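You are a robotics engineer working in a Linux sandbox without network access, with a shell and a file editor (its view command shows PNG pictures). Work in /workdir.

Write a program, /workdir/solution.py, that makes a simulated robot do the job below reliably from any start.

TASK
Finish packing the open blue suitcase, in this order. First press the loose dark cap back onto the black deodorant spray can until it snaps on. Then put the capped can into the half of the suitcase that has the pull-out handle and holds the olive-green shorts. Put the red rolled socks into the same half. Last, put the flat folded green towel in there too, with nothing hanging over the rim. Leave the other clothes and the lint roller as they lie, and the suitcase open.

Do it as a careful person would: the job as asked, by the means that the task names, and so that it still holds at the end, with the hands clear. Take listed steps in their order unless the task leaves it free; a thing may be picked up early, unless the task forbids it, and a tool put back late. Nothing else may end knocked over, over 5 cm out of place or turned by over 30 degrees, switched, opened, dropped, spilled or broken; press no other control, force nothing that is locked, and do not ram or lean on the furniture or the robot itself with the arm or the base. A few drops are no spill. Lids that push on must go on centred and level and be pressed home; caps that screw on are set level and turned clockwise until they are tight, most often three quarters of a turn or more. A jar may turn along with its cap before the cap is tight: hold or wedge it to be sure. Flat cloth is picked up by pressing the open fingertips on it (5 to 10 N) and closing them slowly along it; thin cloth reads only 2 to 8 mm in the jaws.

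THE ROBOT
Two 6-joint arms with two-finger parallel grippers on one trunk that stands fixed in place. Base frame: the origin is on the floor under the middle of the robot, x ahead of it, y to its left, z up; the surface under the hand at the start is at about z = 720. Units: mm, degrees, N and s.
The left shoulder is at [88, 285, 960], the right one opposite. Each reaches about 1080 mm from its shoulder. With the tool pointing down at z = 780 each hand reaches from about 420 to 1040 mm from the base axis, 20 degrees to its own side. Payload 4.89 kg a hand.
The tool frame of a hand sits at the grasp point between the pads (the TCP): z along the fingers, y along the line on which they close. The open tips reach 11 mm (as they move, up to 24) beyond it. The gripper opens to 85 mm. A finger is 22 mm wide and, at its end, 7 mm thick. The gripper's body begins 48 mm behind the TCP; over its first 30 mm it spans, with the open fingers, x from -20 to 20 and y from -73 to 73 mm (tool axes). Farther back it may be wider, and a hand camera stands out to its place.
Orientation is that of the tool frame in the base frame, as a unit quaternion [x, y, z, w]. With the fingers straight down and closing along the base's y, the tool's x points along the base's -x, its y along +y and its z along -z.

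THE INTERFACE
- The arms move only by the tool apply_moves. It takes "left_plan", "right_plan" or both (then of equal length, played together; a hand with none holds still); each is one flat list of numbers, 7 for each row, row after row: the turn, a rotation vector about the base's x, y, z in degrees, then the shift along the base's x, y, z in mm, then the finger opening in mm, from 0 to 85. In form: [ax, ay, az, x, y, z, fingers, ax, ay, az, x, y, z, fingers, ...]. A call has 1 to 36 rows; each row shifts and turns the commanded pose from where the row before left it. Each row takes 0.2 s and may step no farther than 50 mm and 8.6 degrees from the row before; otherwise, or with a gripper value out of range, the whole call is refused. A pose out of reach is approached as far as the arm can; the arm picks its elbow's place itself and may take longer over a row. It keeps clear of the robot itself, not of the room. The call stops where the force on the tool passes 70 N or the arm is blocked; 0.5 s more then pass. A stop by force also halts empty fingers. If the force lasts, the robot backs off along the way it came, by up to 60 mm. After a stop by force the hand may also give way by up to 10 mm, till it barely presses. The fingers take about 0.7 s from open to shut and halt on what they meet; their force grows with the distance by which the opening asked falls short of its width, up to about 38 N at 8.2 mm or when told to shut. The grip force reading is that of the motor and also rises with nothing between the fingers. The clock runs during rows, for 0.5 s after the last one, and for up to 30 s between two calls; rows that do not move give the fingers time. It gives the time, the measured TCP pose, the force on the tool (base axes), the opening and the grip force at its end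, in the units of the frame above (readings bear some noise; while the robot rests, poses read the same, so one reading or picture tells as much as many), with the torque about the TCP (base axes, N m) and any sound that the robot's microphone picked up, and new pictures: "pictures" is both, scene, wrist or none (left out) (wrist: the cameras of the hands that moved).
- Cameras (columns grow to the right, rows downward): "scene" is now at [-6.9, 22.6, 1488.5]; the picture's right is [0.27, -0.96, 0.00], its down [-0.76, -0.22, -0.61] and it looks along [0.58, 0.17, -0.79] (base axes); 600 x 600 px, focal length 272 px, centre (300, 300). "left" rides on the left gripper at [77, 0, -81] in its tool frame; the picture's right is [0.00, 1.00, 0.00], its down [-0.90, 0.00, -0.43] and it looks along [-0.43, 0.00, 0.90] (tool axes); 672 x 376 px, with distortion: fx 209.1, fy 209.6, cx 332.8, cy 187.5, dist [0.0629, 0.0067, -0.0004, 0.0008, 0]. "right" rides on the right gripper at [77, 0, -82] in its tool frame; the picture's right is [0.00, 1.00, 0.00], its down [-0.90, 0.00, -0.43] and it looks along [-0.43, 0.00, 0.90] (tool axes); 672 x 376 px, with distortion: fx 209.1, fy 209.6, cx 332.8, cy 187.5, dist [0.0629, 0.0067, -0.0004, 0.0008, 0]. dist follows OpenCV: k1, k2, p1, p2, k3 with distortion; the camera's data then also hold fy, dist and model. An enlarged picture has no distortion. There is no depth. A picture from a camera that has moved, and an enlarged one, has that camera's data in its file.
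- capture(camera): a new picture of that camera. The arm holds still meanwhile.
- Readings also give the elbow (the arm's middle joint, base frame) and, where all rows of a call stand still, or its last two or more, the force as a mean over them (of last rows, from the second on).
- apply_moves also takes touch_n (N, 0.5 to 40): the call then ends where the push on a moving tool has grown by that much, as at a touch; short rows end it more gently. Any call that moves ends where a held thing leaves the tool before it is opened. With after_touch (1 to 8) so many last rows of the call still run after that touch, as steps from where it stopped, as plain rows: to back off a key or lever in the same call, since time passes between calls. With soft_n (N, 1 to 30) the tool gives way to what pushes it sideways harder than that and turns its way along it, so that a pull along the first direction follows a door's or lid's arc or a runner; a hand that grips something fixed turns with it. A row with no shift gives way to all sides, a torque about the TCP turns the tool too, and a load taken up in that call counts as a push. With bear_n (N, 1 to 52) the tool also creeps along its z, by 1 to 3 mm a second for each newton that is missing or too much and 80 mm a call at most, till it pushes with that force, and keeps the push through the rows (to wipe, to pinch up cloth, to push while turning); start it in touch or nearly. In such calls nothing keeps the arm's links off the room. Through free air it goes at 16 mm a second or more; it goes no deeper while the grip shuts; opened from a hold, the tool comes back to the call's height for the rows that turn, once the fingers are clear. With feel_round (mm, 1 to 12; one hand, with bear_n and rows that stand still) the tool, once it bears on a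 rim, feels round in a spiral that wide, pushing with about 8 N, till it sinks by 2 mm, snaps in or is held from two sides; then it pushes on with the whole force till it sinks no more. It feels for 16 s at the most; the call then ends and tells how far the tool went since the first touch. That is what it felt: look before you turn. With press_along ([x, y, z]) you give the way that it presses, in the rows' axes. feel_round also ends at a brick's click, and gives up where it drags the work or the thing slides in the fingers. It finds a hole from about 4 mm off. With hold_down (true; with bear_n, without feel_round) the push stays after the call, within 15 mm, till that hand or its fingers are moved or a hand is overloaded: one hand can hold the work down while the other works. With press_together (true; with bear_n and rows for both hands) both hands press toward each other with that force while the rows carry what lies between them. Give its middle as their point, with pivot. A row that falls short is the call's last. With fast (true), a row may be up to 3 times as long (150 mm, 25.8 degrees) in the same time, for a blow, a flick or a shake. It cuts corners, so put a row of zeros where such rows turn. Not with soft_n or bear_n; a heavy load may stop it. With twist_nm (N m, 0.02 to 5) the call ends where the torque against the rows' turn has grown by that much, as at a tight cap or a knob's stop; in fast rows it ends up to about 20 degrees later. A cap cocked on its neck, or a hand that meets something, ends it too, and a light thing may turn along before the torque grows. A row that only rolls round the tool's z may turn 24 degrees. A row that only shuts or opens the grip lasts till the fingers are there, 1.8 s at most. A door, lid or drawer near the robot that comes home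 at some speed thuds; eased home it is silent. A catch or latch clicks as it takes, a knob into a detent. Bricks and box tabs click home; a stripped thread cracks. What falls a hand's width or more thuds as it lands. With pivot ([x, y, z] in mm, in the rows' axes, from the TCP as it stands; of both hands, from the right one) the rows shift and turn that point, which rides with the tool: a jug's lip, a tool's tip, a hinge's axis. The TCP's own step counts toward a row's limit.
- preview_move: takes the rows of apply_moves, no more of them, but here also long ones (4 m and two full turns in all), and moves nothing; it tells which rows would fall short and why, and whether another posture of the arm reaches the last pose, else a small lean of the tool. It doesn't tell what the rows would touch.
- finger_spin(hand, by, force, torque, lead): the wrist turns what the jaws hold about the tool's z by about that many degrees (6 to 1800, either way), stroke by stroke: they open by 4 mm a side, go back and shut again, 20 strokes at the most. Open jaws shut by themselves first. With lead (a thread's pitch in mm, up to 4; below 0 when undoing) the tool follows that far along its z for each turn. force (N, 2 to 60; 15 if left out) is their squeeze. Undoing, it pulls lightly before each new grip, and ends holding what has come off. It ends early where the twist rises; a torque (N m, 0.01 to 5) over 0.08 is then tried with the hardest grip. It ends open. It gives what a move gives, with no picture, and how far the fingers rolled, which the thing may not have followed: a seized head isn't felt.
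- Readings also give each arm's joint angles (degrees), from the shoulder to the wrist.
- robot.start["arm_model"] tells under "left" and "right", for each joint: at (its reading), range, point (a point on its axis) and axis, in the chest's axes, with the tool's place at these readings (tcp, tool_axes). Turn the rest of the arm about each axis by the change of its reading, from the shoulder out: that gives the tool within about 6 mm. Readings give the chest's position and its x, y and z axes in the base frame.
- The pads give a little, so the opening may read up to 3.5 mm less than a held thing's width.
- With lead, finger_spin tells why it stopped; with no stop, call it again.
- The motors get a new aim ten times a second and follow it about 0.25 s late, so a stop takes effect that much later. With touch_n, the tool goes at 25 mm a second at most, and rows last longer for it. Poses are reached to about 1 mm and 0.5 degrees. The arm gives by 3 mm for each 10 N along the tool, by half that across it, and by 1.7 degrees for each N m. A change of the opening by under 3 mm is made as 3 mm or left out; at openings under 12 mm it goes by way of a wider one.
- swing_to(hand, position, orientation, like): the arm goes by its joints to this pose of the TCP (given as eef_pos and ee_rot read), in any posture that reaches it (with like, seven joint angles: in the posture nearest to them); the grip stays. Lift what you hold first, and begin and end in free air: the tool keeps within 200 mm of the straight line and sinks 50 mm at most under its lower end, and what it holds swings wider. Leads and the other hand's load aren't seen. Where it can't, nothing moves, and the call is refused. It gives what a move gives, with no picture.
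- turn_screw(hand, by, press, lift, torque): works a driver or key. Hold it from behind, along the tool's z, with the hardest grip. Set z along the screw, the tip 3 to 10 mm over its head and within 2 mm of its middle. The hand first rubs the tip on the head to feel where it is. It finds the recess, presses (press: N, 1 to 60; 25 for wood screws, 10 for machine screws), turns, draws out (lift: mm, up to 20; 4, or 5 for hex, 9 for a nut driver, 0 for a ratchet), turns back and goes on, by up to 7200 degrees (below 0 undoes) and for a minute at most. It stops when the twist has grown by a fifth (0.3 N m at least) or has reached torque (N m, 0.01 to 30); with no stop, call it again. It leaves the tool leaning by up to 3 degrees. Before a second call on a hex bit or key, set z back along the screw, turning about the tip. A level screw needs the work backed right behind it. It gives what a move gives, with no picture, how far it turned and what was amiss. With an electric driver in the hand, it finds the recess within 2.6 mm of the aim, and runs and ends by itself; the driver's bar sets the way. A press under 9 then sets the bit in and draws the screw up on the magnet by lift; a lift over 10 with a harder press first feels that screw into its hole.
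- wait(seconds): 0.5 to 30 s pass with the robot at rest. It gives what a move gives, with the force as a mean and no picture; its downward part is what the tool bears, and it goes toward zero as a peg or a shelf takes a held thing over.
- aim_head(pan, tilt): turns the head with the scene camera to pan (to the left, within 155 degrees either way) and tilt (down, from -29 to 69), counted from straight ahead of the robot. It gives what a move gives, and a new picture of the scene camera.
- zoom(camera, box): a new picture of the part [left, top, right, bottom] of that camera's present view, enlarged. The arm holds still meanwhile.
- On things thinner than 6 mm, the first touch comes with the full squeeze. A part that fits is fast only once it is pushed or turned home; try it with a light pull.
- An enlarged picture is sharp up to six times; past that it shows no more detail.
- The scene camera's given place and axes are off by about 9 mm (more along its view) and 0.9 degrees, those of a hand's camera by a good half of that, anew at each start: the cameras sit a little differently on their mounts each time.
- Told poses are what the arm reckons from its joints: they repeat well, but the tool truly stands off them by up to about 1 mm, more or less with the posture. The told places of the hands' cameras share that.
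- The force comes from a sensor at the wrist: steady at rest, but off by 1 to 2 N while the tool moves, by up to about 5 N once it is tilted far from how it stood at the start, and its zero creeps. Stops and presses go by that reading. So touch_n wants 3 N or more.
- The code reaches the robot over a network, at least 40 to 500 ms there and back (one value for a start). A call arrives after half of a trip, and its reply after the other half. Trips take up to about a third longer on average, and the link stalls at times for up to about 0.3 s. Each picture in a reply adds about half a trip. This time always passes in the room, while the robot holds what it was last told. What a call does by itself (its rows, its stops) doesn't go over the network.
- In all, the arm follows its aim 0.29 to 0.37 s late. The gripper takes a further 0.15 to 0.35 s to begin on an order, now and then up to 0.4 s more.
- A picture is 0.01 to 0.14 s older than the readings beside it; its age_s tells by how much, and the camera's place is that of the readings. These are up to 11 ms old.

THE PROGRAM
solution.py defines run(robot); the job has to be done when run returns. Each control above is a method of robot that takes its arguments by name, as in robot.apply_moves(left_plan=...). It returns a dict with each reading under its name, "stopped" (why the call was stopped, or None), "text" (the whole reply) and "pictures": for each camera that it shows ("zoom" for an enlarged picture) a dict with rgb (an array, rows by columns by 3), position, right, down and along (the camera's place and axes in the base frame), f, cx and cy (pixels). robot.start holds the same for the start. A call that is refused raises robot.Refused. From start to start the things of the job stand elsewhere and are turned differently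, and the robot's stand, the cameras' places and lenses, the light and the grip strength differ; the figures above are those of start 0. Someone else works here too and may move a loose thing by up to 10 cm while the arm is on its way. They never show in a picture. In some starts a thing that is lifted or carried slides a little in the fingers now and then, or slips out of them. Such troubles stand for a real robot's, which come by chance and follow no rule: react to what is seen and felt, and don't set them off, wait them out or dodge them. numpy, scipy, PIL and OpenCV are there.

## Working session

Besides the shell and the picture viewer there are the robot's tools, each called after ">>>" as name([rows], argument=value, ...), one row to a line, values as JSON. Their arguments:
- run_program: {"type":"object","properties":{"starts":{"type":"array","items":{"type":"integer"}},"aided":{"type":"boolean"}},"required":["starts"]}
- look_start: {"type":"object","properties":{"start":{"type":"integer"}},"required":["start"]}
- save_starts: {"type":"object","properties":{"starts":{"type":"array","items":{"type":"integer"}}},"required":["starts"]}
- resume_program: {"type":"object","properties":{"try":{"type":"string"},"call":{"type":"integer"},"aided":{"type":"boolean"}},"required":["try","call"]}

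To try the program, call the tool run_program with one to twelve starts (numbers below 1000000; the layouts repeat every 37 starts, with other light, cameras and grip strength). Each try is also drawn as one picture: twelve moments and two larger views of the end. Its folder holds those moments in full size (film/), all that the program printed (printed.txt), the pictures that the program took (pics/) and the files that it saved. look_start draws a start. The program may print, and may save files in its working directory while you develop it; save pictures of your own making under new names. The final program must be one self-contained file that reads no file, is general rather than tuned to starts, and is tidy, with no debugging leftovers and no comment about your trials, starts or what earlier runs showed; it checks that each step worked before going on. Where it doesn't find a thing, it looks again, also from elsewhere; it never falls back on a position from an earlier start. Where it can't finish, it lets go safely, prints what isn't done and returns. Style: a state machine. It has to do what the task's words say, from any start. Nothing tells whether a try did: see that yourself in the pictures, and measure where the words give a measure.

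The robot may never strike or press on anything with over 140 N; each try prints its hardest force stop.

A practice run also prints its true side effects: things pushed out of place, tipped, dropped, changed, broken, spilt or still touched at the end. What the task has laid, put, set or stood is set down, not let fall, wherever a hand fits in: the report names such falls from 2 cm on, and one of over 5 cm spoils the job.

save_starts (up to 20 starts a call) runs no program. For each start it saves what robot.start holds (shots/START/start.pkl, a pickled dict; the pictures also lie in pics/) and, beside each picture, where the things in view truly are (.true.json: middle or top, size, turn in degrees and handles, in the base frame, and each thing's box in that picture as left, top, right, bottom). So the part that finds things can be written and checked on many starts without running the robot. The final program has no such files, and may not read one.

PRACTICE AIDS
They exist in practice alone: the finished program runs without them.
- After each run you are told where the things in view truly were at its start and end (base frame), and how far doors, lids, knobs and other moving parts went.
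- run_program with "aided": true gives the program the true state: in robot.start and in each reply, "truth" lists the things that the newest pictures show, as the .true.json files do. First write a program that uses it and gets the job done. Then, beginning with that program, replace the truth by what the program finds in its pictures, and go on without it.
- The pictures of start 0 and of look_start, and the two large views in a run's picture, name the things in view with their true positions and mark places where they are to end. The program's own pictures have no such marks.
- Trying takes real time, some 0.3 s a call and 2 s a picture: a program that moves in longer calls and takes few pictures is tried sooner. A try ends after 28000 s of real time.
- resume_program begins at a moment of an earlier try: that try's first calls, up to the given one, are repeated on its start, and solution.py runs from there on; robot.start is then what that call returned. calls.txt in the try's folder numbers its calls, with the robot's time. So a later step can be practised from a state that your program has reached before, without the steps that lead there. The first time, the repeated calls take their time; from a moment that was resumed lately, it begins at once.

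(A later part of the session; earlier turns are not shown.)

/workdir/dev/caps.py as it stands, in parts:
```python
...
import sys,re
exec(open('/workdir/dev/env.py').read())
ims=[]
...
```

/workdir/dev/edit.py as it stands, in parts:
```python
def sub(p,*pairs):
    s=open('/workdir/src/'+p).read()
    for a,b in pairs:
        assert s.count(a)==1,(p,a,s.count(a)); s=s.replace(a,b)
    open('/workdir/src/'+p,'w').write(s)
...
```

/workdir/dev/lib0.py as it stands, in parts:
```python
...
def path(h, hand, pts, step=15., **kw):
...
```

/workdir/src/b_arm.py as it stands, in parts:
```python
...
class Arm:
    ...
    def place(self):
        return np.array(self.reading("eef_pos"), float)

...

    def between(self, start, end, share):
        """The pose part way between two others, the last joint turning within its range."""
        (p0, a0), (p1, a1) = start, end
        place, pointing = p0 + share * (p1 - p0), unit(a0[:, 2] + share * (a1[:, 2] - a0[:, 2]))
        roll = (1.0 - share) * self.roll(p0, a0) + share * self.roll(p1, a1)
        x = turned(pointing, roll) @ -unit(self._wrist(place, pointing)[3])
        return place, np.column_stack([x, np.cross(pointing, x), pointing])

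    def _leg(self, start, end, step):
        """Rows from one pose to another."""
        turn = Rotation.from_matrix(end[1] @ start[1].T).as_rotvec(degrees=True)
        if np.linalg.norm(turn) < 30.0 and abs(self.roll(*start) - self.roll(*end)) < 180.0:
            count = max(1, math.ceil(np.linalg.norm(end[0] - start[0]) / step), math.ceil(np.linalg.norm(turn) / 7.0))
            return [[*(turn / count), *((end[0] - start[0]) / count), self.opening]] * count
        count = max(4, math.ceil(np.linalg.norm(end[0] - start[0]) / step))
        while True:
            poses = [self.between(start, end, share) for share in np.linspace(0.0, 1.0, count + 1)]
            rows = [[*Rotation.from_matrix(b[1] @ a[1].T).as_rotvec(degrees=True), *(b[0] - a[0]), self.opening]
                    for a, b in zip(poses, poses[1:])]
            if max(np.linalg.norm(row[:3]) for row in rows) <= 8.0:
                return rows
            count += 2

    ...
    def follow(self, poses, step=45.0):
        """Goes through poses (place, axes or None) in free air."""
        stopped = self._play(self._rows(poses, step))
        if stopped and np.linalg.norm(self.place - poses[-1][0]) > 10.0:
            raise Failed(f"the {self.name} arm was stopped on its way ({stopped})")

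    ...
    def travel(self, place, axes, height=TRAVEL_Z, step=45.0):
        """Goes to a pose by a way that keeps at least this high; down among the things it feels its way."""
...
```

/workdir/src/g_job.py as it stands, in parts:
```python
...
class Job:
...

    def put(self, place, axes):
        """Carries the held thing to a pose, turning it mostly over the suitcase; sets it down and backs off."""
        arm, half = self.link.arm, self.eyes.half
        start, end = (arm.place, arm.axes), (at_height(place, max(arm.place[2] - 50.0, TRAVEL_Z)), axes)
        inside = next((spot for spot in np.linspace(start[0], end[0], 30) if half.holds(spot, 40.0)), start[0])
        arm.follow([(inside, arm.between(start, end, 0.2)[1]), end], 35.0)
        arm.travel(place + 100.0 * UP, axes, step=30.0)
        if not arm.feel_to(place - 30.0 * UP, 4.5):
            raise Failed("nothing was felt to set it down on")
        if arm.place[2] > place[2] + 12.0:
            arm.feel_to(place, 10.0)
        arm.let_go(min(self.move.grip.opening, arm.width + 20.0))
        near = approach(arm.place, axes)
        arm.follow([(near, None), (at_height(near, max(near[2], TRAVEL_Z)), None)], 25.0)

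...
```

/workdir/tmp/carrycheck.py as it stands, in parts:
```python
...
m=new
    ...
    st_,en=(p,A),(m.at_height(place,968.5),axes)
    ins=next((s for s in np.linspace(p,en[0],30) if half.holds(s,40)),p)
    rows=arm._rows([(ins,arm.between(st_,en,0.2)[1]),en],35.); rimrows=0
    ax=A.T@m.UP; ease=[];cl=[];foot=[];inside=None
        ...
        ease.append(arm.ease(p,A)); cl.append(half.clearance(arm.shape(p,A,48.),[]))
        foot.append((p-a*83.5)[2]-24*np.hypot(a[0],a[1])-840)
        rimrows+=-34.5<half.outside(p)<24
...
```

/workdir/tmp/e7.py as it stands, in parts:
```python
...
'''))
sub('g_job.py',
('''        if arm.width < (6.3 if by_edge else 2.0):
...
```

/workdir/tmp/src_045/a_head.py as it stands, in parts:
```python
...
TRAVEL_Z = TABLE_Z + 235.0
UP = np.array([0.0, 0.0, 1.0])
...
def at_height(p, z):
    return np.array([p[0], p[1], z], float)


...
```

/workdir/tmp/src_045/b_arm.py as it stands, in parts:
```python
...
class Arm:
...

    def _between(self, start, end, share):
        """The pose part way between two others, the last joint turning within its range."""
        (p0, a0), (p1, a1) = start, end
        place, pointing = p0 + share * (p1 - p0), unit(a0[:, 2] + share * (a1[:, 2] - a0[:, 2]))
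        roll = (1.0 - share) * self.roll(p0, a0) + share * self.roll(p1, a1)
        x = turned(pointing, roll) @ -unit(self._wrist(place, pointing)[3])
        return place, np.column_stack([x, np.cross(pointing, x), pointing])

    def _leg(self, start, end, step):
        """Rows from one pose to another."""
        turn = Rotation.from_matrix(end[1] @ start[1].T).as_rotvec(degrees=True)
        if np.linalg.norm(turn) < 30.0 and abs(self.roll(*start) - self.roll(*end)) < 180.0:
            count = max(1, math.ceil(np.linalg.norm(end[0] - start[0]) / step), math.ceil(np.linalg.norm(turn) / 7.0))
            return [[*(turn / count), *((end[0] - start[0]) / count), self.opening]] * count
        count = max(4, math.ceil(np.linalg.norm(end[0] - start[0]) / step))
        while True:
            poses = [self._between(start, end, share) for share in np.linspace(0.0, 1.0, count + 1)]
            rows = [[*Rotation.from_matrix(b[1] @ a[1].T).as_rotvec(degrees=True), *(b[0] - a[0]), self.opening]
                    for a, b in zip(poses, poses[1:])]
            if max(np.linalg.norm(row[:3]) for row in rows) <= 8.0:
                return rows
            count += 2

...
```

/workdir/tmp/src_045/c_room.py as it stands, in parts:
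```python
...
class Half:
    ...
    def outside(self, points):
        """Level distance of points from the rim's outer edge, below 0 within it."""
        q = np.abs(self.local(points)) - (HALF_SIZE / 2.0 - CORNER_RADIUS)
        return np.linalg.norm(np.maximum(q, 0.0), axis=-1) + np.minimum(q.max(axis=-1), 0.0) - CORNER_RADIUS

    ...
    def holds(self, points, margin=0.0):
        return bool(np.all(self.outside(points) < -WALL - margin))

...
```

>>> run_program(starts=[0,4,9,17,20,27,35], aided=true)

```text
start 0: the program ran to its end; ended at 277 s after 124 calls; force stops 0; side effects: none; picture: runs/050_start0/film.png
truly, at the start (base frame, mm): deodorant can middle [242.0, 136.0, 797.0], turned -142.0 degrees; suitcase middle [511.0, -134.0, 780.0], turned -90.0 degrees; clean rolled socks middle [700.0, 120.0, 748.0]; folded towel middle [352.0, 650.0, 725.0], its own corners [[457.0, 801.0, 723.0], [449.0, 799.0, 729.0], [450.0, 501.0, 728.0], [453.0, 503.0, 723.0]], 53% lying open; baggage label middle [528.0, 67.0, 816.0], its own corners [[497.0, 66.0, 794.0], [568.0, 69.0, 798.0], [537.0, 67.0, 829.0], [514.0, 67.0, 835.0]], 24% lying open; suitcase pull handle middle [407.0, -148.0, 734.0], slid to 0.0 (shut 0.0, open 400.0); olive shorts middle [331.0, -106.0, 770.0], its own corners (two of the hem, then the upper outer ends) [[258.0, 11.0, 792.0], [258.0, -207.0, 756.0], [416.0, -184.0, 747.0], [373.0, 26.0, 747.0]], the middle of its top edge [374.0, -105.0, 747.0], 27% lying open; back left castor middle [802.0, 11.0, 754.0], turned to 2.2 degrees (shut 0.0, open 360.0); back left wheel middle [822.0, 1.0, 754.0], turned to -0.0 degrees (shut 0.0, open 360.0); lid middle [350.0, 110.0, 741.0], turned -90.0 degrees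; dirt-bike t-shirt middle [539.0, 327.0, 726.0], its own corners (two of the hem, then the upper outer ends) [[229.0, 272.0, 731.0], [228.0, 269.0, 727.0], [728.0, 295.0, 725.0], [708.0, 422.0, 732.0]], the middle of its top edge [808.0, 373.0, 722.0], 51% lying open; grey lint roller roll middle [532.0, 213.0, 748.0], turned to -0.7 degrees (shut 0.0, open 360.0)
truly, at the end (base frame, mm): deodorant can middle [690.0, -164.0, 770.0], turned 0.0 degrees; suitcase middle [511.0, -134.0, 780.0], turned -90.0 degrees; clean rolled socks middle [692.0, -16.0, 774.0]; folded towel middle [545.0, -137.0, 758.0], its own corners [[636.0, -12.0, 749.0], [626.0, 19.0, 749.0], [639.0, -178.0, 749.0], [628.0, -249.0, 749.0]], 41% lying open; lock-side suitcase hook middle [355.0, -760.0, 815.0], turned to 90.0 degrees (shut 0.0, open 90.0); suitcase lid middle [512.0, -553.0, 750.0], turned to 180.0 degrees (shut 0.0, open 180.0); wheel-side suitcase hook middle [710.0, -760.0, 815.0], turned to 90.0 degrees (shut 0.0, open 90.0)
truly, parts that move: suitcase pull handle slides from 0 (shut) to 400 (open) mm: 0 at the start, 0 to 0 on the way, 0 at the end; back left castor turns from 0 (shut) to 360 (open) degrees: 2.2 at the start, 2.2 to 2.3 on the way, 2.3 at the end; back left wheel turns from 0 (shut) to 360 (open) degrees: -0 at the start, -0 to -0 on the way, -0 at the end; grey lint roller roll turns from 0 (shut) to 360 (open) degrees: -0.7 at the start, -18.1 to -0.7 on the way, -18.1 at the end; suitcase lid turns from 0 (shut) to 180 (open) degrees: 180 at the start, 180 to 180 on the way, 180 at the end; pull handle release button slides from 0 (shut) to 4 (open) mm: -0 at the start, -0 to -0 on the way, -0 at the end; first lock dial turns from 0 (shut)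 to 324 (open) degrees: 144 at the start, 144 to 144 on the way, 144 at the end; second lock dial turns from 0 (shut) to 324 (open) degrees: 72 at the start, 72 to 72 on the way, 72 at the end
DROP at [395.0, 94.0, 1012.0] call 57 t 105.1 PACK_CAN: the can slipped out of the fingers
end inspect t 276.8 calls 125 cpu 23

start 4: the program ran to its end; ended at 1174 s after 425 calls; force stops 0; side effects: deodorant on the floor; deodorant/cap on the floor; picture: runs/050_start4/film.png
truly, at the start (base frame, mm): deodorant can middle [327.0, 133.0, 797.0], turned -107.0 degrees; suitcase middle [612.0, -134.0, 780.0], turned -90.0 degrees; clean rolled socks middle [800.0, 120.0, 748.0]; folded towel middle [452.0, 650.0, 725.0], its own corners [[557.0, 802.0, 723.0], [549.0, 799.0, 729.0], [550.0, 501.0, 728.0], [553.0, 503.0, 723.0]], 53% lying open; baggage label middle [628.0, 68.0, 816.0], its own corners [[597.0, 67.0, 794.0], [668.0, 69.0, 798.0], [637.0, 68.0, 829.0], [614.0, 67.0, 835.0]], 24% lying open; olive shorts middle [431.0, -106.0, 770.0], its own corners (two of the hem, then the upper outer ends) [[358.0, 11.0, 792.0], [358.0, -207.0, 756.0], [516.0, -184.0, 747.0], [473.0, 26.0, 747.0]], the middle of its top edge [474.0, -105.0, 747.0], 27% lying open; third lock dial middle [457.0, 52.0, 782.0], turned to 252.0 degrees (shut 0.0, open 324.0); second lock dial middle [442.0, 52.0, 782.0], turned to 72.0 degrees (shut 0.0, open 324.0); suitcase pull handle middle [507.0, -148.0, 734.0], slid to 0.0 (shut 0.0, open 400.0); first lock dial middle [428.0, 52.0, 782.0], turned to 144.0 degrees (shut 0.0, open 324.0); dirt-bike t-shirt middle [639.0, 327.0, 726.0], its own corners (two of the hem, then the upper outer ends) [[329.0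, 272.0, 731.0], [328.0, 269.0, 727.0], [828.0, 295.0, 725.0], [808.0, 422.0, 732.0]], the middle of its top edge [908.0, 374.0, 722.0], 51% lying open; lid middle [450.0, 110.0, 741.0], turned -90.0 degrees; grey lint roller roll middle [632.0, 213.0, 748.0], turned to -0.7 degrees (shut 0.0, open 360.0); pull handle release button middle [325.0, -148.0, 734.0], slid to -0.0 (shut 0.0, open 4.0)
truly, at the end (base frame, mm): suitcase middle [612.0, -134.0, 780.0], turned -90.0 degrees; clean rolled socks middle [800.0, 120.0, 748.0]; folded towel middle [452.0, 650.0, 725.0], its own corners [[557.0, 802.0, 723.0], [549.0, 799.0, 729.0], [550.0, 501.0, 728.0], [553.0, 503.0, 723.0]], 53% lying open; lock-side suitcase hook middle [455.0, -760.0, 815.0], turned to 90.0 degrees (shut 0.0, open 90.0); suitcase lid middle [612.0, -553.0, 750.0], turned to 180.0 degrees (shut 0.0, open 180.0)
truly, parts that move: third lock dial turns from 0 (shut) to 324 (open) degrees: 252 at the start, 252 to 252 on the way, 252 at the end; second lock dial turns from 0 (shut) to 324 (open) degrees: 72 at the start, 72 to 72 on the way, 72 at the end; suitcase pull handle slides from 0 (shut) to 400 (open) mm: 0 at the start, 0 to 0 on the way, 0 at the end; first lock dial turns from 0 (shut) to 324 (open) degrees: 144 at the start, 144 to 144 on the way, 144 at the end; grey lint roller roll turns from 0 (shut) to 360 (open) degrees: -0.7 at the start, -10.2 to -0.7 on the way, -10.2 at the end; pull handle release button slides from 0 (shut) to 4 (open) mm: -0 at the start, -0 to -0 on the way, -0 at the end; suitcase lid turns from 0 (shut) to 180 (open) degrees: 180 at the start, 180 to 180 on the way, 180 at the end; back left castor turns from 0 (shut) to 360 (open) degrees: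 2.2 at the start, 2.2 to 2.2 on the way, 2.2 at the end
DROP at [517.0, 69.0, 1007.0] call 60 t 109.7 PACK_CAN: the can slipped out of the fingers
call 132 t 315.9 SIZE_UP: the can was not found
call 206 t 537.8 SIZE_UP: the can was not found
call 279 t 743.7 SIZE_UP: the can was not found
call 349 t 948.0 SIZE_UP: the can was not found
call 423 t 1167.0 SIZE_UP: the can was not found
Not done: cap the can and pack it; pack the socks; pack the towel
end size_up t 1173.8 calls 426 cpu 413

start 9: the program ran to its end; ended at 278 s after 135 calls; force stops 0; side effects: none; picture: runs/050_start9/film.png
truly, at the start (base frame, mm): deodorant can middle [227.0, 74.0, 797.0], turned 113.0 degrees; suitcase middle [511.0, -184.0, 780.0], turned -90.0 degrees; clean rolled socks middle [700.0, 70.0, 748.0]; folded towel middle [352.0, 600.0, 725.0], its own corners [[457.0, 751.0, 723.0], [449.0, 749.0, 729.0], [450.0, 451.0, 728.0], [453.0, 453.0, 723.0]], 53% lying open; grey lint roller roll middle [532.0, 163.0, 748.0], turned to -0.7 degrees (shut 0.0, open 360.0); dirt-bike t-shirt middle [539.0, 277.0, 726.0], its own corners (two of the hem, then the upper outer ends) [[229.0, 222.0, 731.0], [228.0, 219.0, 727.0], [728.0, 245.0, 725.0], [708.0, 372.0, 732.0]], the middle of its top edge [808.0, 323.0, 722.0], 51% lying open; lint roller middle [455.0, 158.0, 745.0], turned -86.0 degrees; baggage label middle [528.0, 17.0, 816.0], its own corners [[497.0, 16.0, 794.0], [568.0, 19.0, 798.0], [537.0, 17.0, 829.0], [514.0, 17.0, 835.0]], 24% lying open; suitcase pull handle middle [407.0, -198.0, 734.0], slid to 0.0 (shut 0.0, open 400.0); olive shorts middle [331.0, -156.0, 770.0], its own corners (two of the hem, then the upper outer ends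) [[258.0, -39.0, 792.0], [258.0, -257.0, 756.0], [416.0, -234.0, 747.0], [373.0, -24.0, 747.0]], the middle of its top edge [374.0, -155.0, 747.0], 27% lying open
truly, at the end (base frame, mm): deodorant can middle [684.0, -182.0, 770.0], turned 0.0 degrees; suitcase middle [511.0, -184.0, 780.0], turned -90.0 degrees; clean rolled socks middle [635.0, -65.0, 774.0]; folded towel middle [555.0, -179.0, 765.0], its own corners [[620.0, -112.0, 801.0], [612.0, -63.0, 807.0], [598.0, -285.0, 774.0], [573.0, -253.0, 749.0]], 34% lying open; lock-side suitcase hook middle [355.0, -810.0, 815.0], turned to 90.0 degrees (shut 0.0, open 90.0); suitcase lid middle [512.0, -603.0, 750.0], turned to 180.0 degrees (shut 0.0, open 180.0); trousers middle [718.0, 710.0, 769.0], its own corners (two of the hem, then the upper outer ends) [[580.0, 572.0, 786.0], [757.0, 538.0, 801.0], [800.0, 746.0, 740.0], [599.0, 842.0, 735.0]], the middle of its top edge [750.0, 784.0, 769.0], 21% lying open; long end of the drawcord middle [601.0, 831.0, 738.0]
truly, parts that move: grey lint roller roll turns from 0 (shut) to 360 (open) degrees: -0.7 at the start, -0.7 to -0.7 on the way, -0.7 at the end; suitcase pull handle slides from 0 (shut) to 400 (open) mm: 0 at the start, 0 to 0 on the way, 0 at the end; suitcase lid turns from 0 (shut) to 180 (open) degrees: 180 at the start, 180 to 180 on the way, 180 at the end; pull handle release button slides from 0 (shut) to 4 (open) mm: -0 at the start, -0 to -0 on the way, -0 at the end; first lock dial turns from 0 (shut) to 324 (open) degrees: 144 at the start, 144 to 144 on the way, 144 at the end; second lock dial turns from 0 (shut) to 324 (open) degrees: 72 at the start, 72 to 72 on the way, 72 at the end; third lock dial turns from 0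 (shut) to 324 (open) degrees: 252 at the start, 252 to 252 on the way, 252 at the end; back left castor turns from 0 (shut) to 360 (open) degrees: 2.3 at the start, 2.3 to 2.8 on the way, 2.8 at the end
DROP at [444.0, -11.0, 1004.0] call 59 t 105.9 PACK_CAN: the can slipped out of the fingers
call 73 t 132.8 PACK_CAN: the can slipped out of the fingers
end inspect t 278.2 calls 136 cpu 17

start 17: the program ran to its end; ended at 356 s after 154 calls; force stops 0; side effects: none; picture: runs/050_start17/film.png
truly, at the start (base frame, mm): deodorant can middle [336.0, 170.0, 797.0], turned -168.0 degrees; suitcase middle [611.0, -84.0, 780.0], turned -90.0 degrees; clean rolled socks middle [800.0, 170.0, 748.0]; folded towel middle [452.0, 700.0, 725.0], its own corners [[557.0, 851.0, 723.0], [549.0, 849.0, 729.0], [550.0, 551.0, 728.0], [553.0, 553.0, 723.0]], 53% lying open; lint roller middle [556.0, 258.0, 745.0], turned -86.0 degrees; grey lint roller roll middle [632.0, 263.0, 748.0], turned to -0.7 degrees (shut 0.0, open 360.0); dirt-bike t-shirt middle [639.0, 377.0, 726.0], its own corners (two of the hem, then the upper outer ends) [[329.0, 322.0, 731.0], [328.0, 319.0, 727.0], [828.0, 345.0, 725.0], [808.0, 471.0, 732.0]], the middle of its top edge [908.0, 423.0, 722.0], 51% lying open; olive shorts middle [431.0, -56.0, 770.0], its own corners (two of the hem, then the upper outer ends) [[358.0, 61.0, 792.0], [358.0, -157.0, 756.0], [516.0, -134.0, 747.0], [473.0, 76.0, 747.0]], the middle of its top edge [474.0, -55.0, 747.0], 27% lying open; baggage label middle [628.0, 117.0, 816.0], its own corners [[597.0, 116.0, 794.0], [668.0, 119.0, 798.0], [637.0, 117.0, 829.0], [614.0, 117.0, 835.0]], 24% lying open; suitcase pull handle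 middle [507.0, -98.0, 734.0], slid to 0.0 (shut 0.0, open 400.0); lid middle [450.0, 160.0, 741.0], turned -90.0 degrees; third lock dial middle [457.0, 102.0, 782.0], turned to 252.0 degrees (shut 0.0, open 324.0); second lock dial middle [443.0, 102.0, 782.0], turned to 72.0 degrees (shut 0.0, open 324.0); first lock dial middle [428.0, 102.0, 782.0], turned to 144.0 degrees (shut 0.0, open 324.0); pull handle release button middle [325.0, -98.0, 734.0], slid to -0.0 (shut 0.0, open 4.0)
truly, at the end (base frame, mm): deodorant can middle [750.0, -95.0, 770.0], turned 0.0 degrees; suitcase middle [611.0, -84.0, 780.0], turned -90.0 degrees; clean rolled socks middle [791.0, 34.0, 774.0]; folded towel middle [652.0, -82.0, 758.0], its own corners [[741.0, 43.0, 749.0], [735.0, 70.0, 749.0], [765.0, -203.0, 779.0], [732.0, -132.0, 749.0]], 44% lying open; lock-side suitcase hook middle [455.0, -710.0, 815.0], turned to 90.0 degrees (shut 0.0, open 90.0); suitcase lid middle [612.0, -503.0, 750.0], turned to 180.0 degrees (shut 0.0, open 180.0)
truly, parts that move: grey lint roller roll turns from 0 (shut) to 360 (open) degrees: -0.7 at the start, -0.7 to -0.7 on the way, -0.7 at the end; suitcase pull handle slides from 0 (shut) to 400 (open) mm: 0 at the start, 0 to 0 on the way, 0 at the end; third lock dial turns from 0 (shut) to 324 (open) degrees: 252 at the start, 252 to 252 on the way, 252 at the end; second lock dial turns from 0 (shut) to 324 (open) degrees: 72 at the start, 72 to 72 on the way, 72 at the end; first lock dial turns from 0 (shut) to 324 (open) degrees: 144 at the start, 144 to 144 on the way, 144 at the end; pull handle release button slides from 0 (shut) to 4 (open) mm: -0 at the start, -0 to -0 on the way, -0 at the end; suitcase lid turns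 from 0 (shut) to 180 (open) degrees: 180 at the start, 180 to 180 on the way, 180 at the end; back right wheel turns from 0 (shut) to 360 (open) degrees: 0 at the start, 0 to 0 on the way, 0 at the end
call 38 t 74.1 SEAT_CAP: the cap did not come down on its seat
DROP at [571.0, 67.0, 1000.0] call 90 t 185.1 PACK_CAN: the can slipped out of the fingers
end inspect t 355.6 calls 155 cpu 18

start 20: the program ran to its end; ended at 288 s after 126 calls; force stops 0; side effects: none; picture: runs/050_start20/film.png
truly, at the start (base frame, mm): deodorant can middle [321.0, 135.0, 797.0], turned -88.0 degrees; suitcase middle [561.0, -134.0, 780.0], turned -90.0 degrees; clean rolled socks middle [750.0, 120.0, 748.0]; folded towel middle [402.0, 650.0, 725.0], its own corners [[507.0, 801.0, 723.0], [499.0, 799.0, 729.0], [500.0, 501.0, 728.0], [503.0, 503.0, 723.0]], 53% lying open; baggage label middle [578.0, 67.0, 816.0], its own corners [[547.0, 66.0, 794.0], [618.0, 69.0, 798.0], [587.0, 67.0, 829.0], [564.0, 67.0, 835.0]], 24% lying open; olive shorts middle [381.0, -106.0, 770.0], its own corners (two of the hem, then the upper outer ends) [[308.0, 11.0, 792.0], [308.0, -207.0, 756.0], [466.0, -184.0, 747.0], [423.0, 26.0, 747.0]], the middle of its top edge [424.0, -105.0, 747.0], 27% lying open; suitcase pull handle middle [457.0, -148.0, 734.0], slid to 0.0 (shut 0.0, open 400.0); lint roller middle [505.0, 208.0, 745.0], turned -86.0 degrees; grey lint roller roll middle [582.0, 213.0, 748.0], turned to -0.7 degrees (shut 0.0, open 360.0); lid middle [400.0, 110.0, 741.0], turned -90.0 degrees; pull handle release button middle [275.0, -148.0, 734.0], slid to -0.0 (shut 0.0, open 4.0); dirt-bike t-shirt middle [589.0, 327.0, 726.0], its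 own corners (two of the hem, then the upper outer ends) [[279.0, 272.0, 731.0], [278.0, 269.0, 727.0], [778.0, 295.0, 725.0], [758.0, 422.0, 732.0]], the middle of its top edge [858.0, 373.0, 722.0], 51% lying open
truly, at the end (base frame, mm): deodorant can middle [719.0, -135.0, 770.0], turned 180.0 degrees; suitcase middle [562.0, -134.0, 780.0], turned -90.0 degrees; clean rolled socks middle [763.0, -18.0, 774.0]; folded towel middle [583.0, -132.0, 757.0], its own corners [[675.0, -73.0, 749.0], [672.0, 21.0, 749.0], [687.0, -270.0, 749.0], [636.0, -239.0, 749.0]], 47% lying open; lock-side suitcase hook middle [405.0, -760.0, 815.0], turned to 90.0 degrees (shut 0.0, open 90.0); suitcase lid middle [562.0, -553.0, 750.0], turned to 180.0 degrees (shut 0.0, open 180.0)
truly, parts that move: suitcase pull handle slides from 0 (shut) to 400 (open) mm: 0 at the start, 0 to 0 on the way, 0 at the end; grey lint roller roll turns from 0 (shut) to 360 (open) degrees: -0.7 at the start, -0.7 to -0.7 on the way, -0.7 at the end; pull handle release button slides from 0 (shut) to 4 (open) mm: -0 at the start, -0 to -0 on the way, -0 at the end; suitcase lid turns from 0 (shut) to 180 (open) degrees: 180 at the start, 180 to 180 on the way, 180 at the end; first lock dial turns from 0 (shut) to 324 (open) degrees: 144 at the start, 144 to 144 on the way, 144 at the end; second lock dial turns from 0 (shut) to 324 (open) degrees: 72 at the start, 72 to 72 on the way, 72 at the end; third lock dial turns from 0 (shut) to 324 (open) degrees: 252 at the start, 252 to 252 on the way, 252 at the end; lid inner wheel turns from 0 (shut) to 360 (open) degrees: 0 at the start, 0 to 0 on the way, 0 at the end
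DROP at [575.0, -6.0, 994.0] call 60 t 112.9 PACK_CAN: the can slipped out of the fingers
end inspect t 288.4 calls 127 cpu 22

start 27: the program ran to its end; ended at 257 s after 123 calls; force stops 0; side effects: none; picture: runs/050_start27/film.png
truly, at the start (base frame, mm): deodorant can middle [224.0, 176.0, 797.0], turned -3.0 degrees; suitcase middle [511.0, -84.0, 780.0], turned -90.0 degrees; clean rolled socks middle [700.0, 170.0, 748.0]; folded towel middle [352.0, 700.0, 725.0], its own corners [[457.0, 851.0, 723.0], [449.0, 849.0, 729.0], [450.0, 551.0, 728.0], [453.0, 553.0, 723.0]], 53% lying open; baggage label middle [528.0, 117.0, 816.0], its own corners [[497.0, 116.0, 794.0], [568.0, 119.0, 798.0], [537.0, 117.0, 829.0], [514.0, 117.0, 835.0]], 24% lying open; third lock dial middle [357.0, 102.0, 782.0], turned to 252.0 degrees (shut 0.0, open 324.0); olive shorts middle [331.0, -56.0, 770.0], its own corners (two of the hem, then the upper outer ends) [[258.0, 61.0, 792.0], [258.0, -157.0, 756.0], [416.0, -134.0, 747.0], [373.0, 76.0, 747.0]], the middle of its top edge [374.0, -55.0, 747.0], 27% lying open; suitcase pull handle middle [407.0, -98.0, 734.0], slid to 0.0 (shut 0.0, open 400.0); dirt-bike t-shirt middle [539.0, 377.0, 726.0], its own corners (two of the hem, then the upper outer ends) [[229.0, 322.0, 731.0], [228.0, 319.0, 727.0], [728.0, 345.0, 725.0], [708.0, 472.0, 732.0]], the middle of its top edge [808.0, 423.0, 722.0], 51% lying open; lid middle [350.0, 160.0, 741.0], turned -90.0 degrees; grey lint roller roll middle [532.0, 263.0, 748.0], turned to -0.7 degrees (shut 0.0, open 360.0)
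truly, at the end (base frame, mm): deodorant can middle [671.0, -114.0, 770.0], turned 180.0 degrees; suitcase middle [511.0, -84.0, 780.0], turned -90.0 degrees; clean rolled socks middle [691.0, 29.0, 774.0]; folded towel middle [541.0, -95.0, 761.0], its own corners [[542.0, 9.0, 749.0], [622.0, 35.0, 749.0], [649.0, -201.0, 749.0], [613.0, -231.0, 749.0]], 40% lying open; lock-side suitcase hook middle [355.0, -710.0, 815.0], turned to 90.0 degrees (shut 0.0, open 90.0); suitcase lid middle [512.0, -503.0, 750.0], turned to 180.0 degrees (shut 0.0, open 180.0); wheel-side suitcase hook middle [710.0, -710.0, 815.0], turned to 90.0 degrees (shut 0.0, open 90.0)
truly, parts that move: third lock dial turns from 0 (shut) to 324 (open) degrees: 252 at the start, 252 to 252 on the way, 252 at the end; suitcase pull handle slides from 0 (shut) to 400 (open) mm: 0 at the start, 0 to 0 on the way, 0 at the end; grey lint roller roll turns from 0 (shut) to 360 (open) degrees: -0.7 at the start, -0.7 to -0.7 on the way, -0.7 at the end; suitcase lid turns from 0 (shut) to 180 (open) degrees: 180 at the start, 180 to 180 on the way, 180 at the end; pull handle release button slides from 0 (shut) to 4 (open) mm: -0 at the start, -0 to -0 on the way, -0 at the end; first lock dial turns from 0 (shut) to 324 (open) degrees: 144 at the start, 144 to 144 on the way, 144 at the end; second lock dial turns from 0 (shut) to 324 (open) degrees: 72 at the start, 72 to 72 on the way, 72 at the end; back left castor turns from 0 (shut) to 360 (open) degrees: 2.2 at the start, 2.2 to 2.4 on the way, 2.4 at the end
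DROP at [574.0, -24.0, 984.0] call 59 t 111.1 PACK_CAN: the can slipped out of the fingers
end inspect t 256.6 calls 124 cpu 16

start 35: the program ran to its end; ended at 280 s after 134 calls; force stops 0; side effects: none; picture: runs/050_start35/film.png
truly, at the start (base frame, mm): deodorant can middle [372.0, 78.0, 797.0], turned -57.0 degrees; suitcase middle [611.0, -184.0, 780.0], turned -90.0 degrees; clean rolled socks middle [800.0, 70.0, 748.0]; folded towel middle [452.0, 600.0, 725.0], its own corners [[557.0, 751.0, 723.0], [549.0, 749.0, 729.0], [550.0, 451.0, 728.0], [553.0, 453.0, 723.0]], 53% lying open; lint roller middle [555.0, 158.0, 745.0], turned -86.0 degrees; baggage label middle [628.0, 17.0, 816.0], its own corners [[597.0, 16.0, 794.0], [668.0, 19.0, 798.0], [637.0, 17.0, 829.0], [614.0, 17.0, 835.0]], 24% lying open; grey lint roller roll middle [632.0, 163.0, 748.0], turned to -0.7 degrees (shut 0.0, open 360.0); third lock dial middle [457.0, 2.0, 782.0], turned to 252.0 degrees (shut 0.0, open 324.0); second lock dial middle [442.0, 2.0, 782.0], turned to 72.0 degrees (shut 0.0, open 324.0); first lock dial middle [428.0, 2.0, 782.0], turned to 144.0 degrees (shut 0.0, open 324.0); lid middle [450.0, 60.0, 741.0], turned -90.0 degrees; olive shorts middle [431.0, -156.0, 770.0], its own corners (two of the hem, then the upper outer ends) [[358.0, -39.0, 792.0], [358.0, -257.0, 756.0], [516.0, -234.0, 747.0], [473.0, -24.0, 747.0]], the middle of its top edge [474.0, -155.0, 747.0], 27% lying open; dirt-bike t-shirt middle [639.0, 277.0, 726.0], its own corners (two of the hem, then the upper outer ends) [[329.0, 222.0, 731.0], [328.0, 219.0, 727.0], [828.0, 245.0, 725.0], [808.0, 371.0, 732.0]], the middle of its top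 edge [908.0, 323.0, 722.0], 51% lying open; suitcase pull handle middle [507.0, -198.0, 734.0], slid to 0.0 (shut 0.0, open 400.0); pull handle release button middle [325.0, -198.0, 734.0], slid to -0.0 (shut 0.0, open 4.0)
truly, at the end (base frame, mm): deodorant can middle [761.0, -199.0, 770.0], turned 180.0 degrees; suitcase middle [611.0, -184.0, 780.0], turned -90.0 degrees; clean rolled socks middle [811.0, -68.0, 774.0]; folded towel middle [633.0, -192.0, 755.0], its own corners [[739.0, -88.0, 749.0], [719.0, -25.0, 749.0], [745.0, -316.0, 749.0], [691.0, -325.0, 749.0]], 50% lying open; lock-side suitcase hook middle [455.0, -810.0, 815.0], turned to 90.0 degrees (shut 0.0, open 90.0); suitcase lid middle [612.0, -603.0, 750.0], turned to 180.0 degrees (shut 0.0, open 180.0)
truly, parts that move: grey lint roller roll turns from 0 (shut) to 360 (open) degrees: -0.7 at the start, -0.7 to -0.7 on the way, -0.7 at the end; third lock dial turns from 0 (shut) to 324 (open) degrees: 252 at the start, 252 to 252 on the way, 252 at the end; second lock dial turns from 0 (shut) to 324 (open) degrees: 72 at the start, 72 to 72 on the way, 72 at the end; first lock dial turns from 0 (shut) to 324 (open) degrees: 144 at the start, 144 to 144 on the way, 144 at the end; suitcase pull handle slides from 0 (shut) to 400 (open) mm: 0 at the start, 0 to 0 on the way, 0 at the end; pull handle release button slides from 0 (shut) to 4 (open) mm: -0 at the start, -0 to -0 on the way, -0 at the end; suitcase lid turns from 0 (shut) to 180 (open) degrees: 180 at the start, 180 to 180 on the way, 180 at the end; back left wheel turns from 0 (shut) to 360 (open) degrees: -0 at the start, -0 to -0 on the way, -0 at the end
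call 59 t 104.7 PACK_CAN: the can slipped out of the fingers
call 72 t 131.8 PACK_CAN: the can slipped out of the fingers
end inspect t 279.6 calls 135 cpu 18
```

```bash
cd /workdir && python3 - <<'E'
import sys; sys.path.insert(0,'/workdir/dev')
from edit import between,sub
between('g_job.py','''    def put(self, place, axes):''','''        arm.travel(place + 100.0 * UP, axes, step=30.0)''','''    def put(self, place, axes):
        """Carries the held thing to a pose, turning it once it is within the rim; sets it down and backs off."""
        arm, half = self.link.arm, self.eyes.half
        way = np.linspace(arm.place, at_height(place, arm.place[2]), 30)
        turn_from = next((spot for spot in way if half.holds(spot, 45.0)), arm.place)
        arm.follow([(turn_from, None), (at_height(place, max(turn_from[2] - 50.0, TRAVEL_Z)), axes)], 35.0)
''')
sub('b_arm.py',('def between(','def _between('),('self.between(','self._between('))
s=open('tmp/carrycheck.py').read()
s=s.replace("np.linspace(p,en[0],30) if half.holds(s,40)","np.linspace(p,m.at_height(place,p[2]),30) if half.holds(s,45)").replace("arm.between(st_,en,0.2)[1]","None")
s=s.replace("foot.append((p-a*83.5)[2]-24*np.hypot(a[0],a[1])-840)","foot.append(-half.outside(p-a*83.5)-10.5-24*a[2] if a[2]<0.999 else 999)")
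open('tmp/carrycheck.py','w').write(s)
E
./build.sh && python3 tmp/carrycheck.py | tr '|' '\n' | awk 'NF{if($7<e||!e)e=$7; if($11<f||!f)f=$11} END{print "min ease",e,"foot inside wall while turning",f}'; python3 dev/log.py 050_start17 22 62 | cut -c1-200
```

```text
1505 solution.py
min ease 11 foot inside wall while turning 31
22 zoom left can[336,170,797]t0 cap[450,160,741]t0
     > best 0.61 0.45 ; best 0.61 0.45 ; spot cap left cap [448.8, 161.0, 741.5] up err [-1.2, 1.0, 0.5]
23 42.5 size_up  [448.5,113.6,967.1] Fz 0.9 w 85.2  can[336,170,797]t0 cap[450,160,741]t0
24 zoom left can[336,170,797]t0 cap[450,160,741]t0
     > best 0.87 ; spot cap left cap [449.6, 161.3, 741.5] up err [-0.4, 1.3, 0.5] ; plan left o62.0 sl0.0 room 13 z [0.0, 0.0, -1.0] goal [450.0, 161.0, 742.0]
25 44.7 take_cap  [448.8,161.4,930.2] Fz 0.4 w 62.4  can[336,170,797]t0 cap[450,160,741]t0
26 zoom left can[336,170,797]t0 cap[450,160,741]t0
     > best 0.67 0.48 ; check cap 1.4 cap [449.7, 162.7, 741.5] up err [-0.3, 2.7, 0.5]
27 49.4 take_cap touch=4.0 [449.3,161.4,845.1] Fz 0.4 w 62.4  can[336,170,797]t0 cap[450,160,741]t0
28 zoom left can[336,170,797]t0 cap[450,160,741]t0
     > best 0.64 0.28 ; check cap 2.6 cap [447.1, 162.9, 741.5] up err [-2.9, 2.9, 0.5]
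29 54.9 take_cap touch=4.0 [447.1,163.6,749.5] Fz 0.5 w 62.4  can[336,170,797]t0 cap[450,160,741]t0
30 56.5 take_cap  [447.1,163.8,748.5] Fz 1.1 w 47.6  can[336,170,797]t0 cap[447,160,742]t0
31 58.7 take_cap touch=8.0 [446.5,163.9,784.1] Fz 0.0 w 47.6  can[336,170,797]t0 cap[447,160,777]t0
32 60.7 take_cap  [446.6,163.8,956.3] Fz 0.1 w 47.6  can[336,170,797]t0 cap[447,160,950]t0
33 63.5 seat_cap  [381.3,157.3,967.1] Fz 0.6 w 47.2  can[336,170,797]t0 cap[386,156,960]t1
34 zoom left can[336,170,797]t0 cap[386,156,960]t1
     > best 0.79 0.48 ; spot can left bare [335.5, 171.6, 797.0] up err [-0.5, 1.6, 0.0]
35 67.4 seat_cap  [334.2,171.8,942.7] Fz 0.3 w 47.2  can[336,170,797]t0 cap[335,167,936]t0
36 68.6 seat_cap  [335.9,171.4,937.1] Fz 0.4 w 47.2  can[336,170,797]t0 cap[336,166,930]t1
37 72.3 seat_cap touch=3.5 [336.8,171.0,887.6] Fz 0.3 w 47.2 stopped in row 15 (left h can[336,170,797]t0 cap[337,166,881]t1
38 74.1 seat_cap  [334.4,172.1,952.3] Fz 0.1 w 47.2  can[336,170,797]t0 cap[335,167,945]t1
     > ! Failed the cap did not come down on its seat
39 75.9 seat_cap  [447.3,163.0,955.4] Fz 0.4 w 47.2  can[336,170,797]t0 cap[448,156,948]t4
40 77.1 seat_cap  [447.1,164.0,913.0] Fz 0.8 w 47.2  can[336,170,797]t0 cap[448,157,906]t4
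41 80.5 seat_cap touch=6.0 [447.4,164.1,848.2] Fz 0.6 w 47.2  can[336,170,797]t0 cap[448,157,840]t7
42 85.5 seat_cap touch=4.5 [447.7,164.4,751.5] Fz 0.2 w 47.2 stopped in row 21 (left h can[336,170,797]t0 cap[449,157,744]t4
43 86.9 seat_cap  [447.7,164.5,751.6] Fz 0.3 w 62.4  can[336,170,797]t0 cap[449,159,741]t0
44 89.5 seat_cap  [446.9,164.2,955.3] Fz -0.1 w 62.4  can[336,170,797]t0 cap[449,159,741]t0
45 90.9 seat_cap  [447.0,164.1,955.1] Fz -0.2 w 77.2  can[336,170,797]t0 cap[449,159,741]t0
46 91.9 seat_cap  [447.0,164.1,955.1] Fz -0.1 w 77.2  can[336,170,797]t0 cap[449,159,741]t0
47 93.3 size_up  [334.7,124.8,966.9] Fz 0.6 w 85.2  can[336,170,797]t0 cap[449,159,741]t0
48 zoom left can[336,170,797]t0 cap[449,159,741]t0
     > best 0.77 0.47 ; spot can left bare [336.0, 170.9, 797.0] up err [-0.0, 0.9, 0.0]
49 95.5 size_up  [446.4,115.9,968.0] Fz 0.4 w 85.2  can[336,170,797]t0 cap[449,159,741]t0
50 zoom left can[336,170,797]t0 cap[449,159,741]t0
     > best 0.88 ; spot cap left cap [448.0, 160.3, 741.5] up err [-1.0, 1.3, 0.5] ; plan left o0.0 sl0.0 room 16 z [0.0, 0.0, -1.0] goal [448.0, 160.0, 763.0]
51 98.0 probe_cap  [446.2,115.4,967.9] Fz 0.2 w 0.0  can[336,170,797]t0 cap[449,159,741]t0
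52 99.4 probe_cap  [448.1,160.9,916.3] Fz 0.7 w 0.0  can[336,170,797]t0 cap[449,159,741]t0
53 104.6 probe_cap touch=6.0 [448.3,160.7,806.2] Fz 0.4 w 0.0  can[336,170,797]t0 cap[449,159,741]t0
54 106.8 probe_cap touch=3.5 [447.9,160.2,786.8] Fz 0.9 w 0.0 stopped in row 7 (left ha can[336,170,797]t0 cap[449,159,741]t0
55 108.2 probe_cap  [447.3,160.3,846.2] Fz -0.2 w 0.0  can[336,170,797]t0 cap[449,159,741]t0
     > plan left o62.0 sl0.0 room 12 z [0.0, 0.0, -1.0] goal [448.0, 160.0, 742.0]
56 110.6 take_cap  [447.9,160.5,930.4] Fz 0.7 w 62.4  can[336,170,797]t0 cap[449,159,741]t0
57 zoom left can[336,170,797]t0 cap[449,159,741]t0
     > best 0.71 0.48 ; check cap 0.7 cap [448.1, 161.0, 741.5] up err [-0.9, 2.0, 0.5]
58 115.4 take_cap touch=4.0 [448.4,160.4,845.8] Fz 0.5 w 62.4  can[336,170,797]t0 cap[449,159,741]t0
59 zoom left can[336,170,797]t0 cap[449,159,741]t0
     > best 0.71 0.37 ; check cap 0.2 cap [448.3, 161.2, 741.5] up err [-0.7, 2.2, 0.5]
60 120.8 take_cap touch=4.0 [448.2,160.4,749.7] Fz 0.6 w 62.4  can[336,170,797]t0 cap[449,159,741]t0
61 122.6 take_cap  [448.3,160.4,749.8] Fz 0.7 w 47.6  can[336,170,797]t0 cap[449,159,741]t0
62 124.8 take_cap touch=8.0 [448.0,160.5,784.2] Fz 0.5 w 47.6  can[336,170,797]t0 cap[449,159,776]t0/workdir/tmp/carrycheck.py:21: RuntimeWarning: invalid value encountered in arccos
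  if inside is None and half.holds(p,24): inside=np.degrees(np.arccos(a[2]))
```

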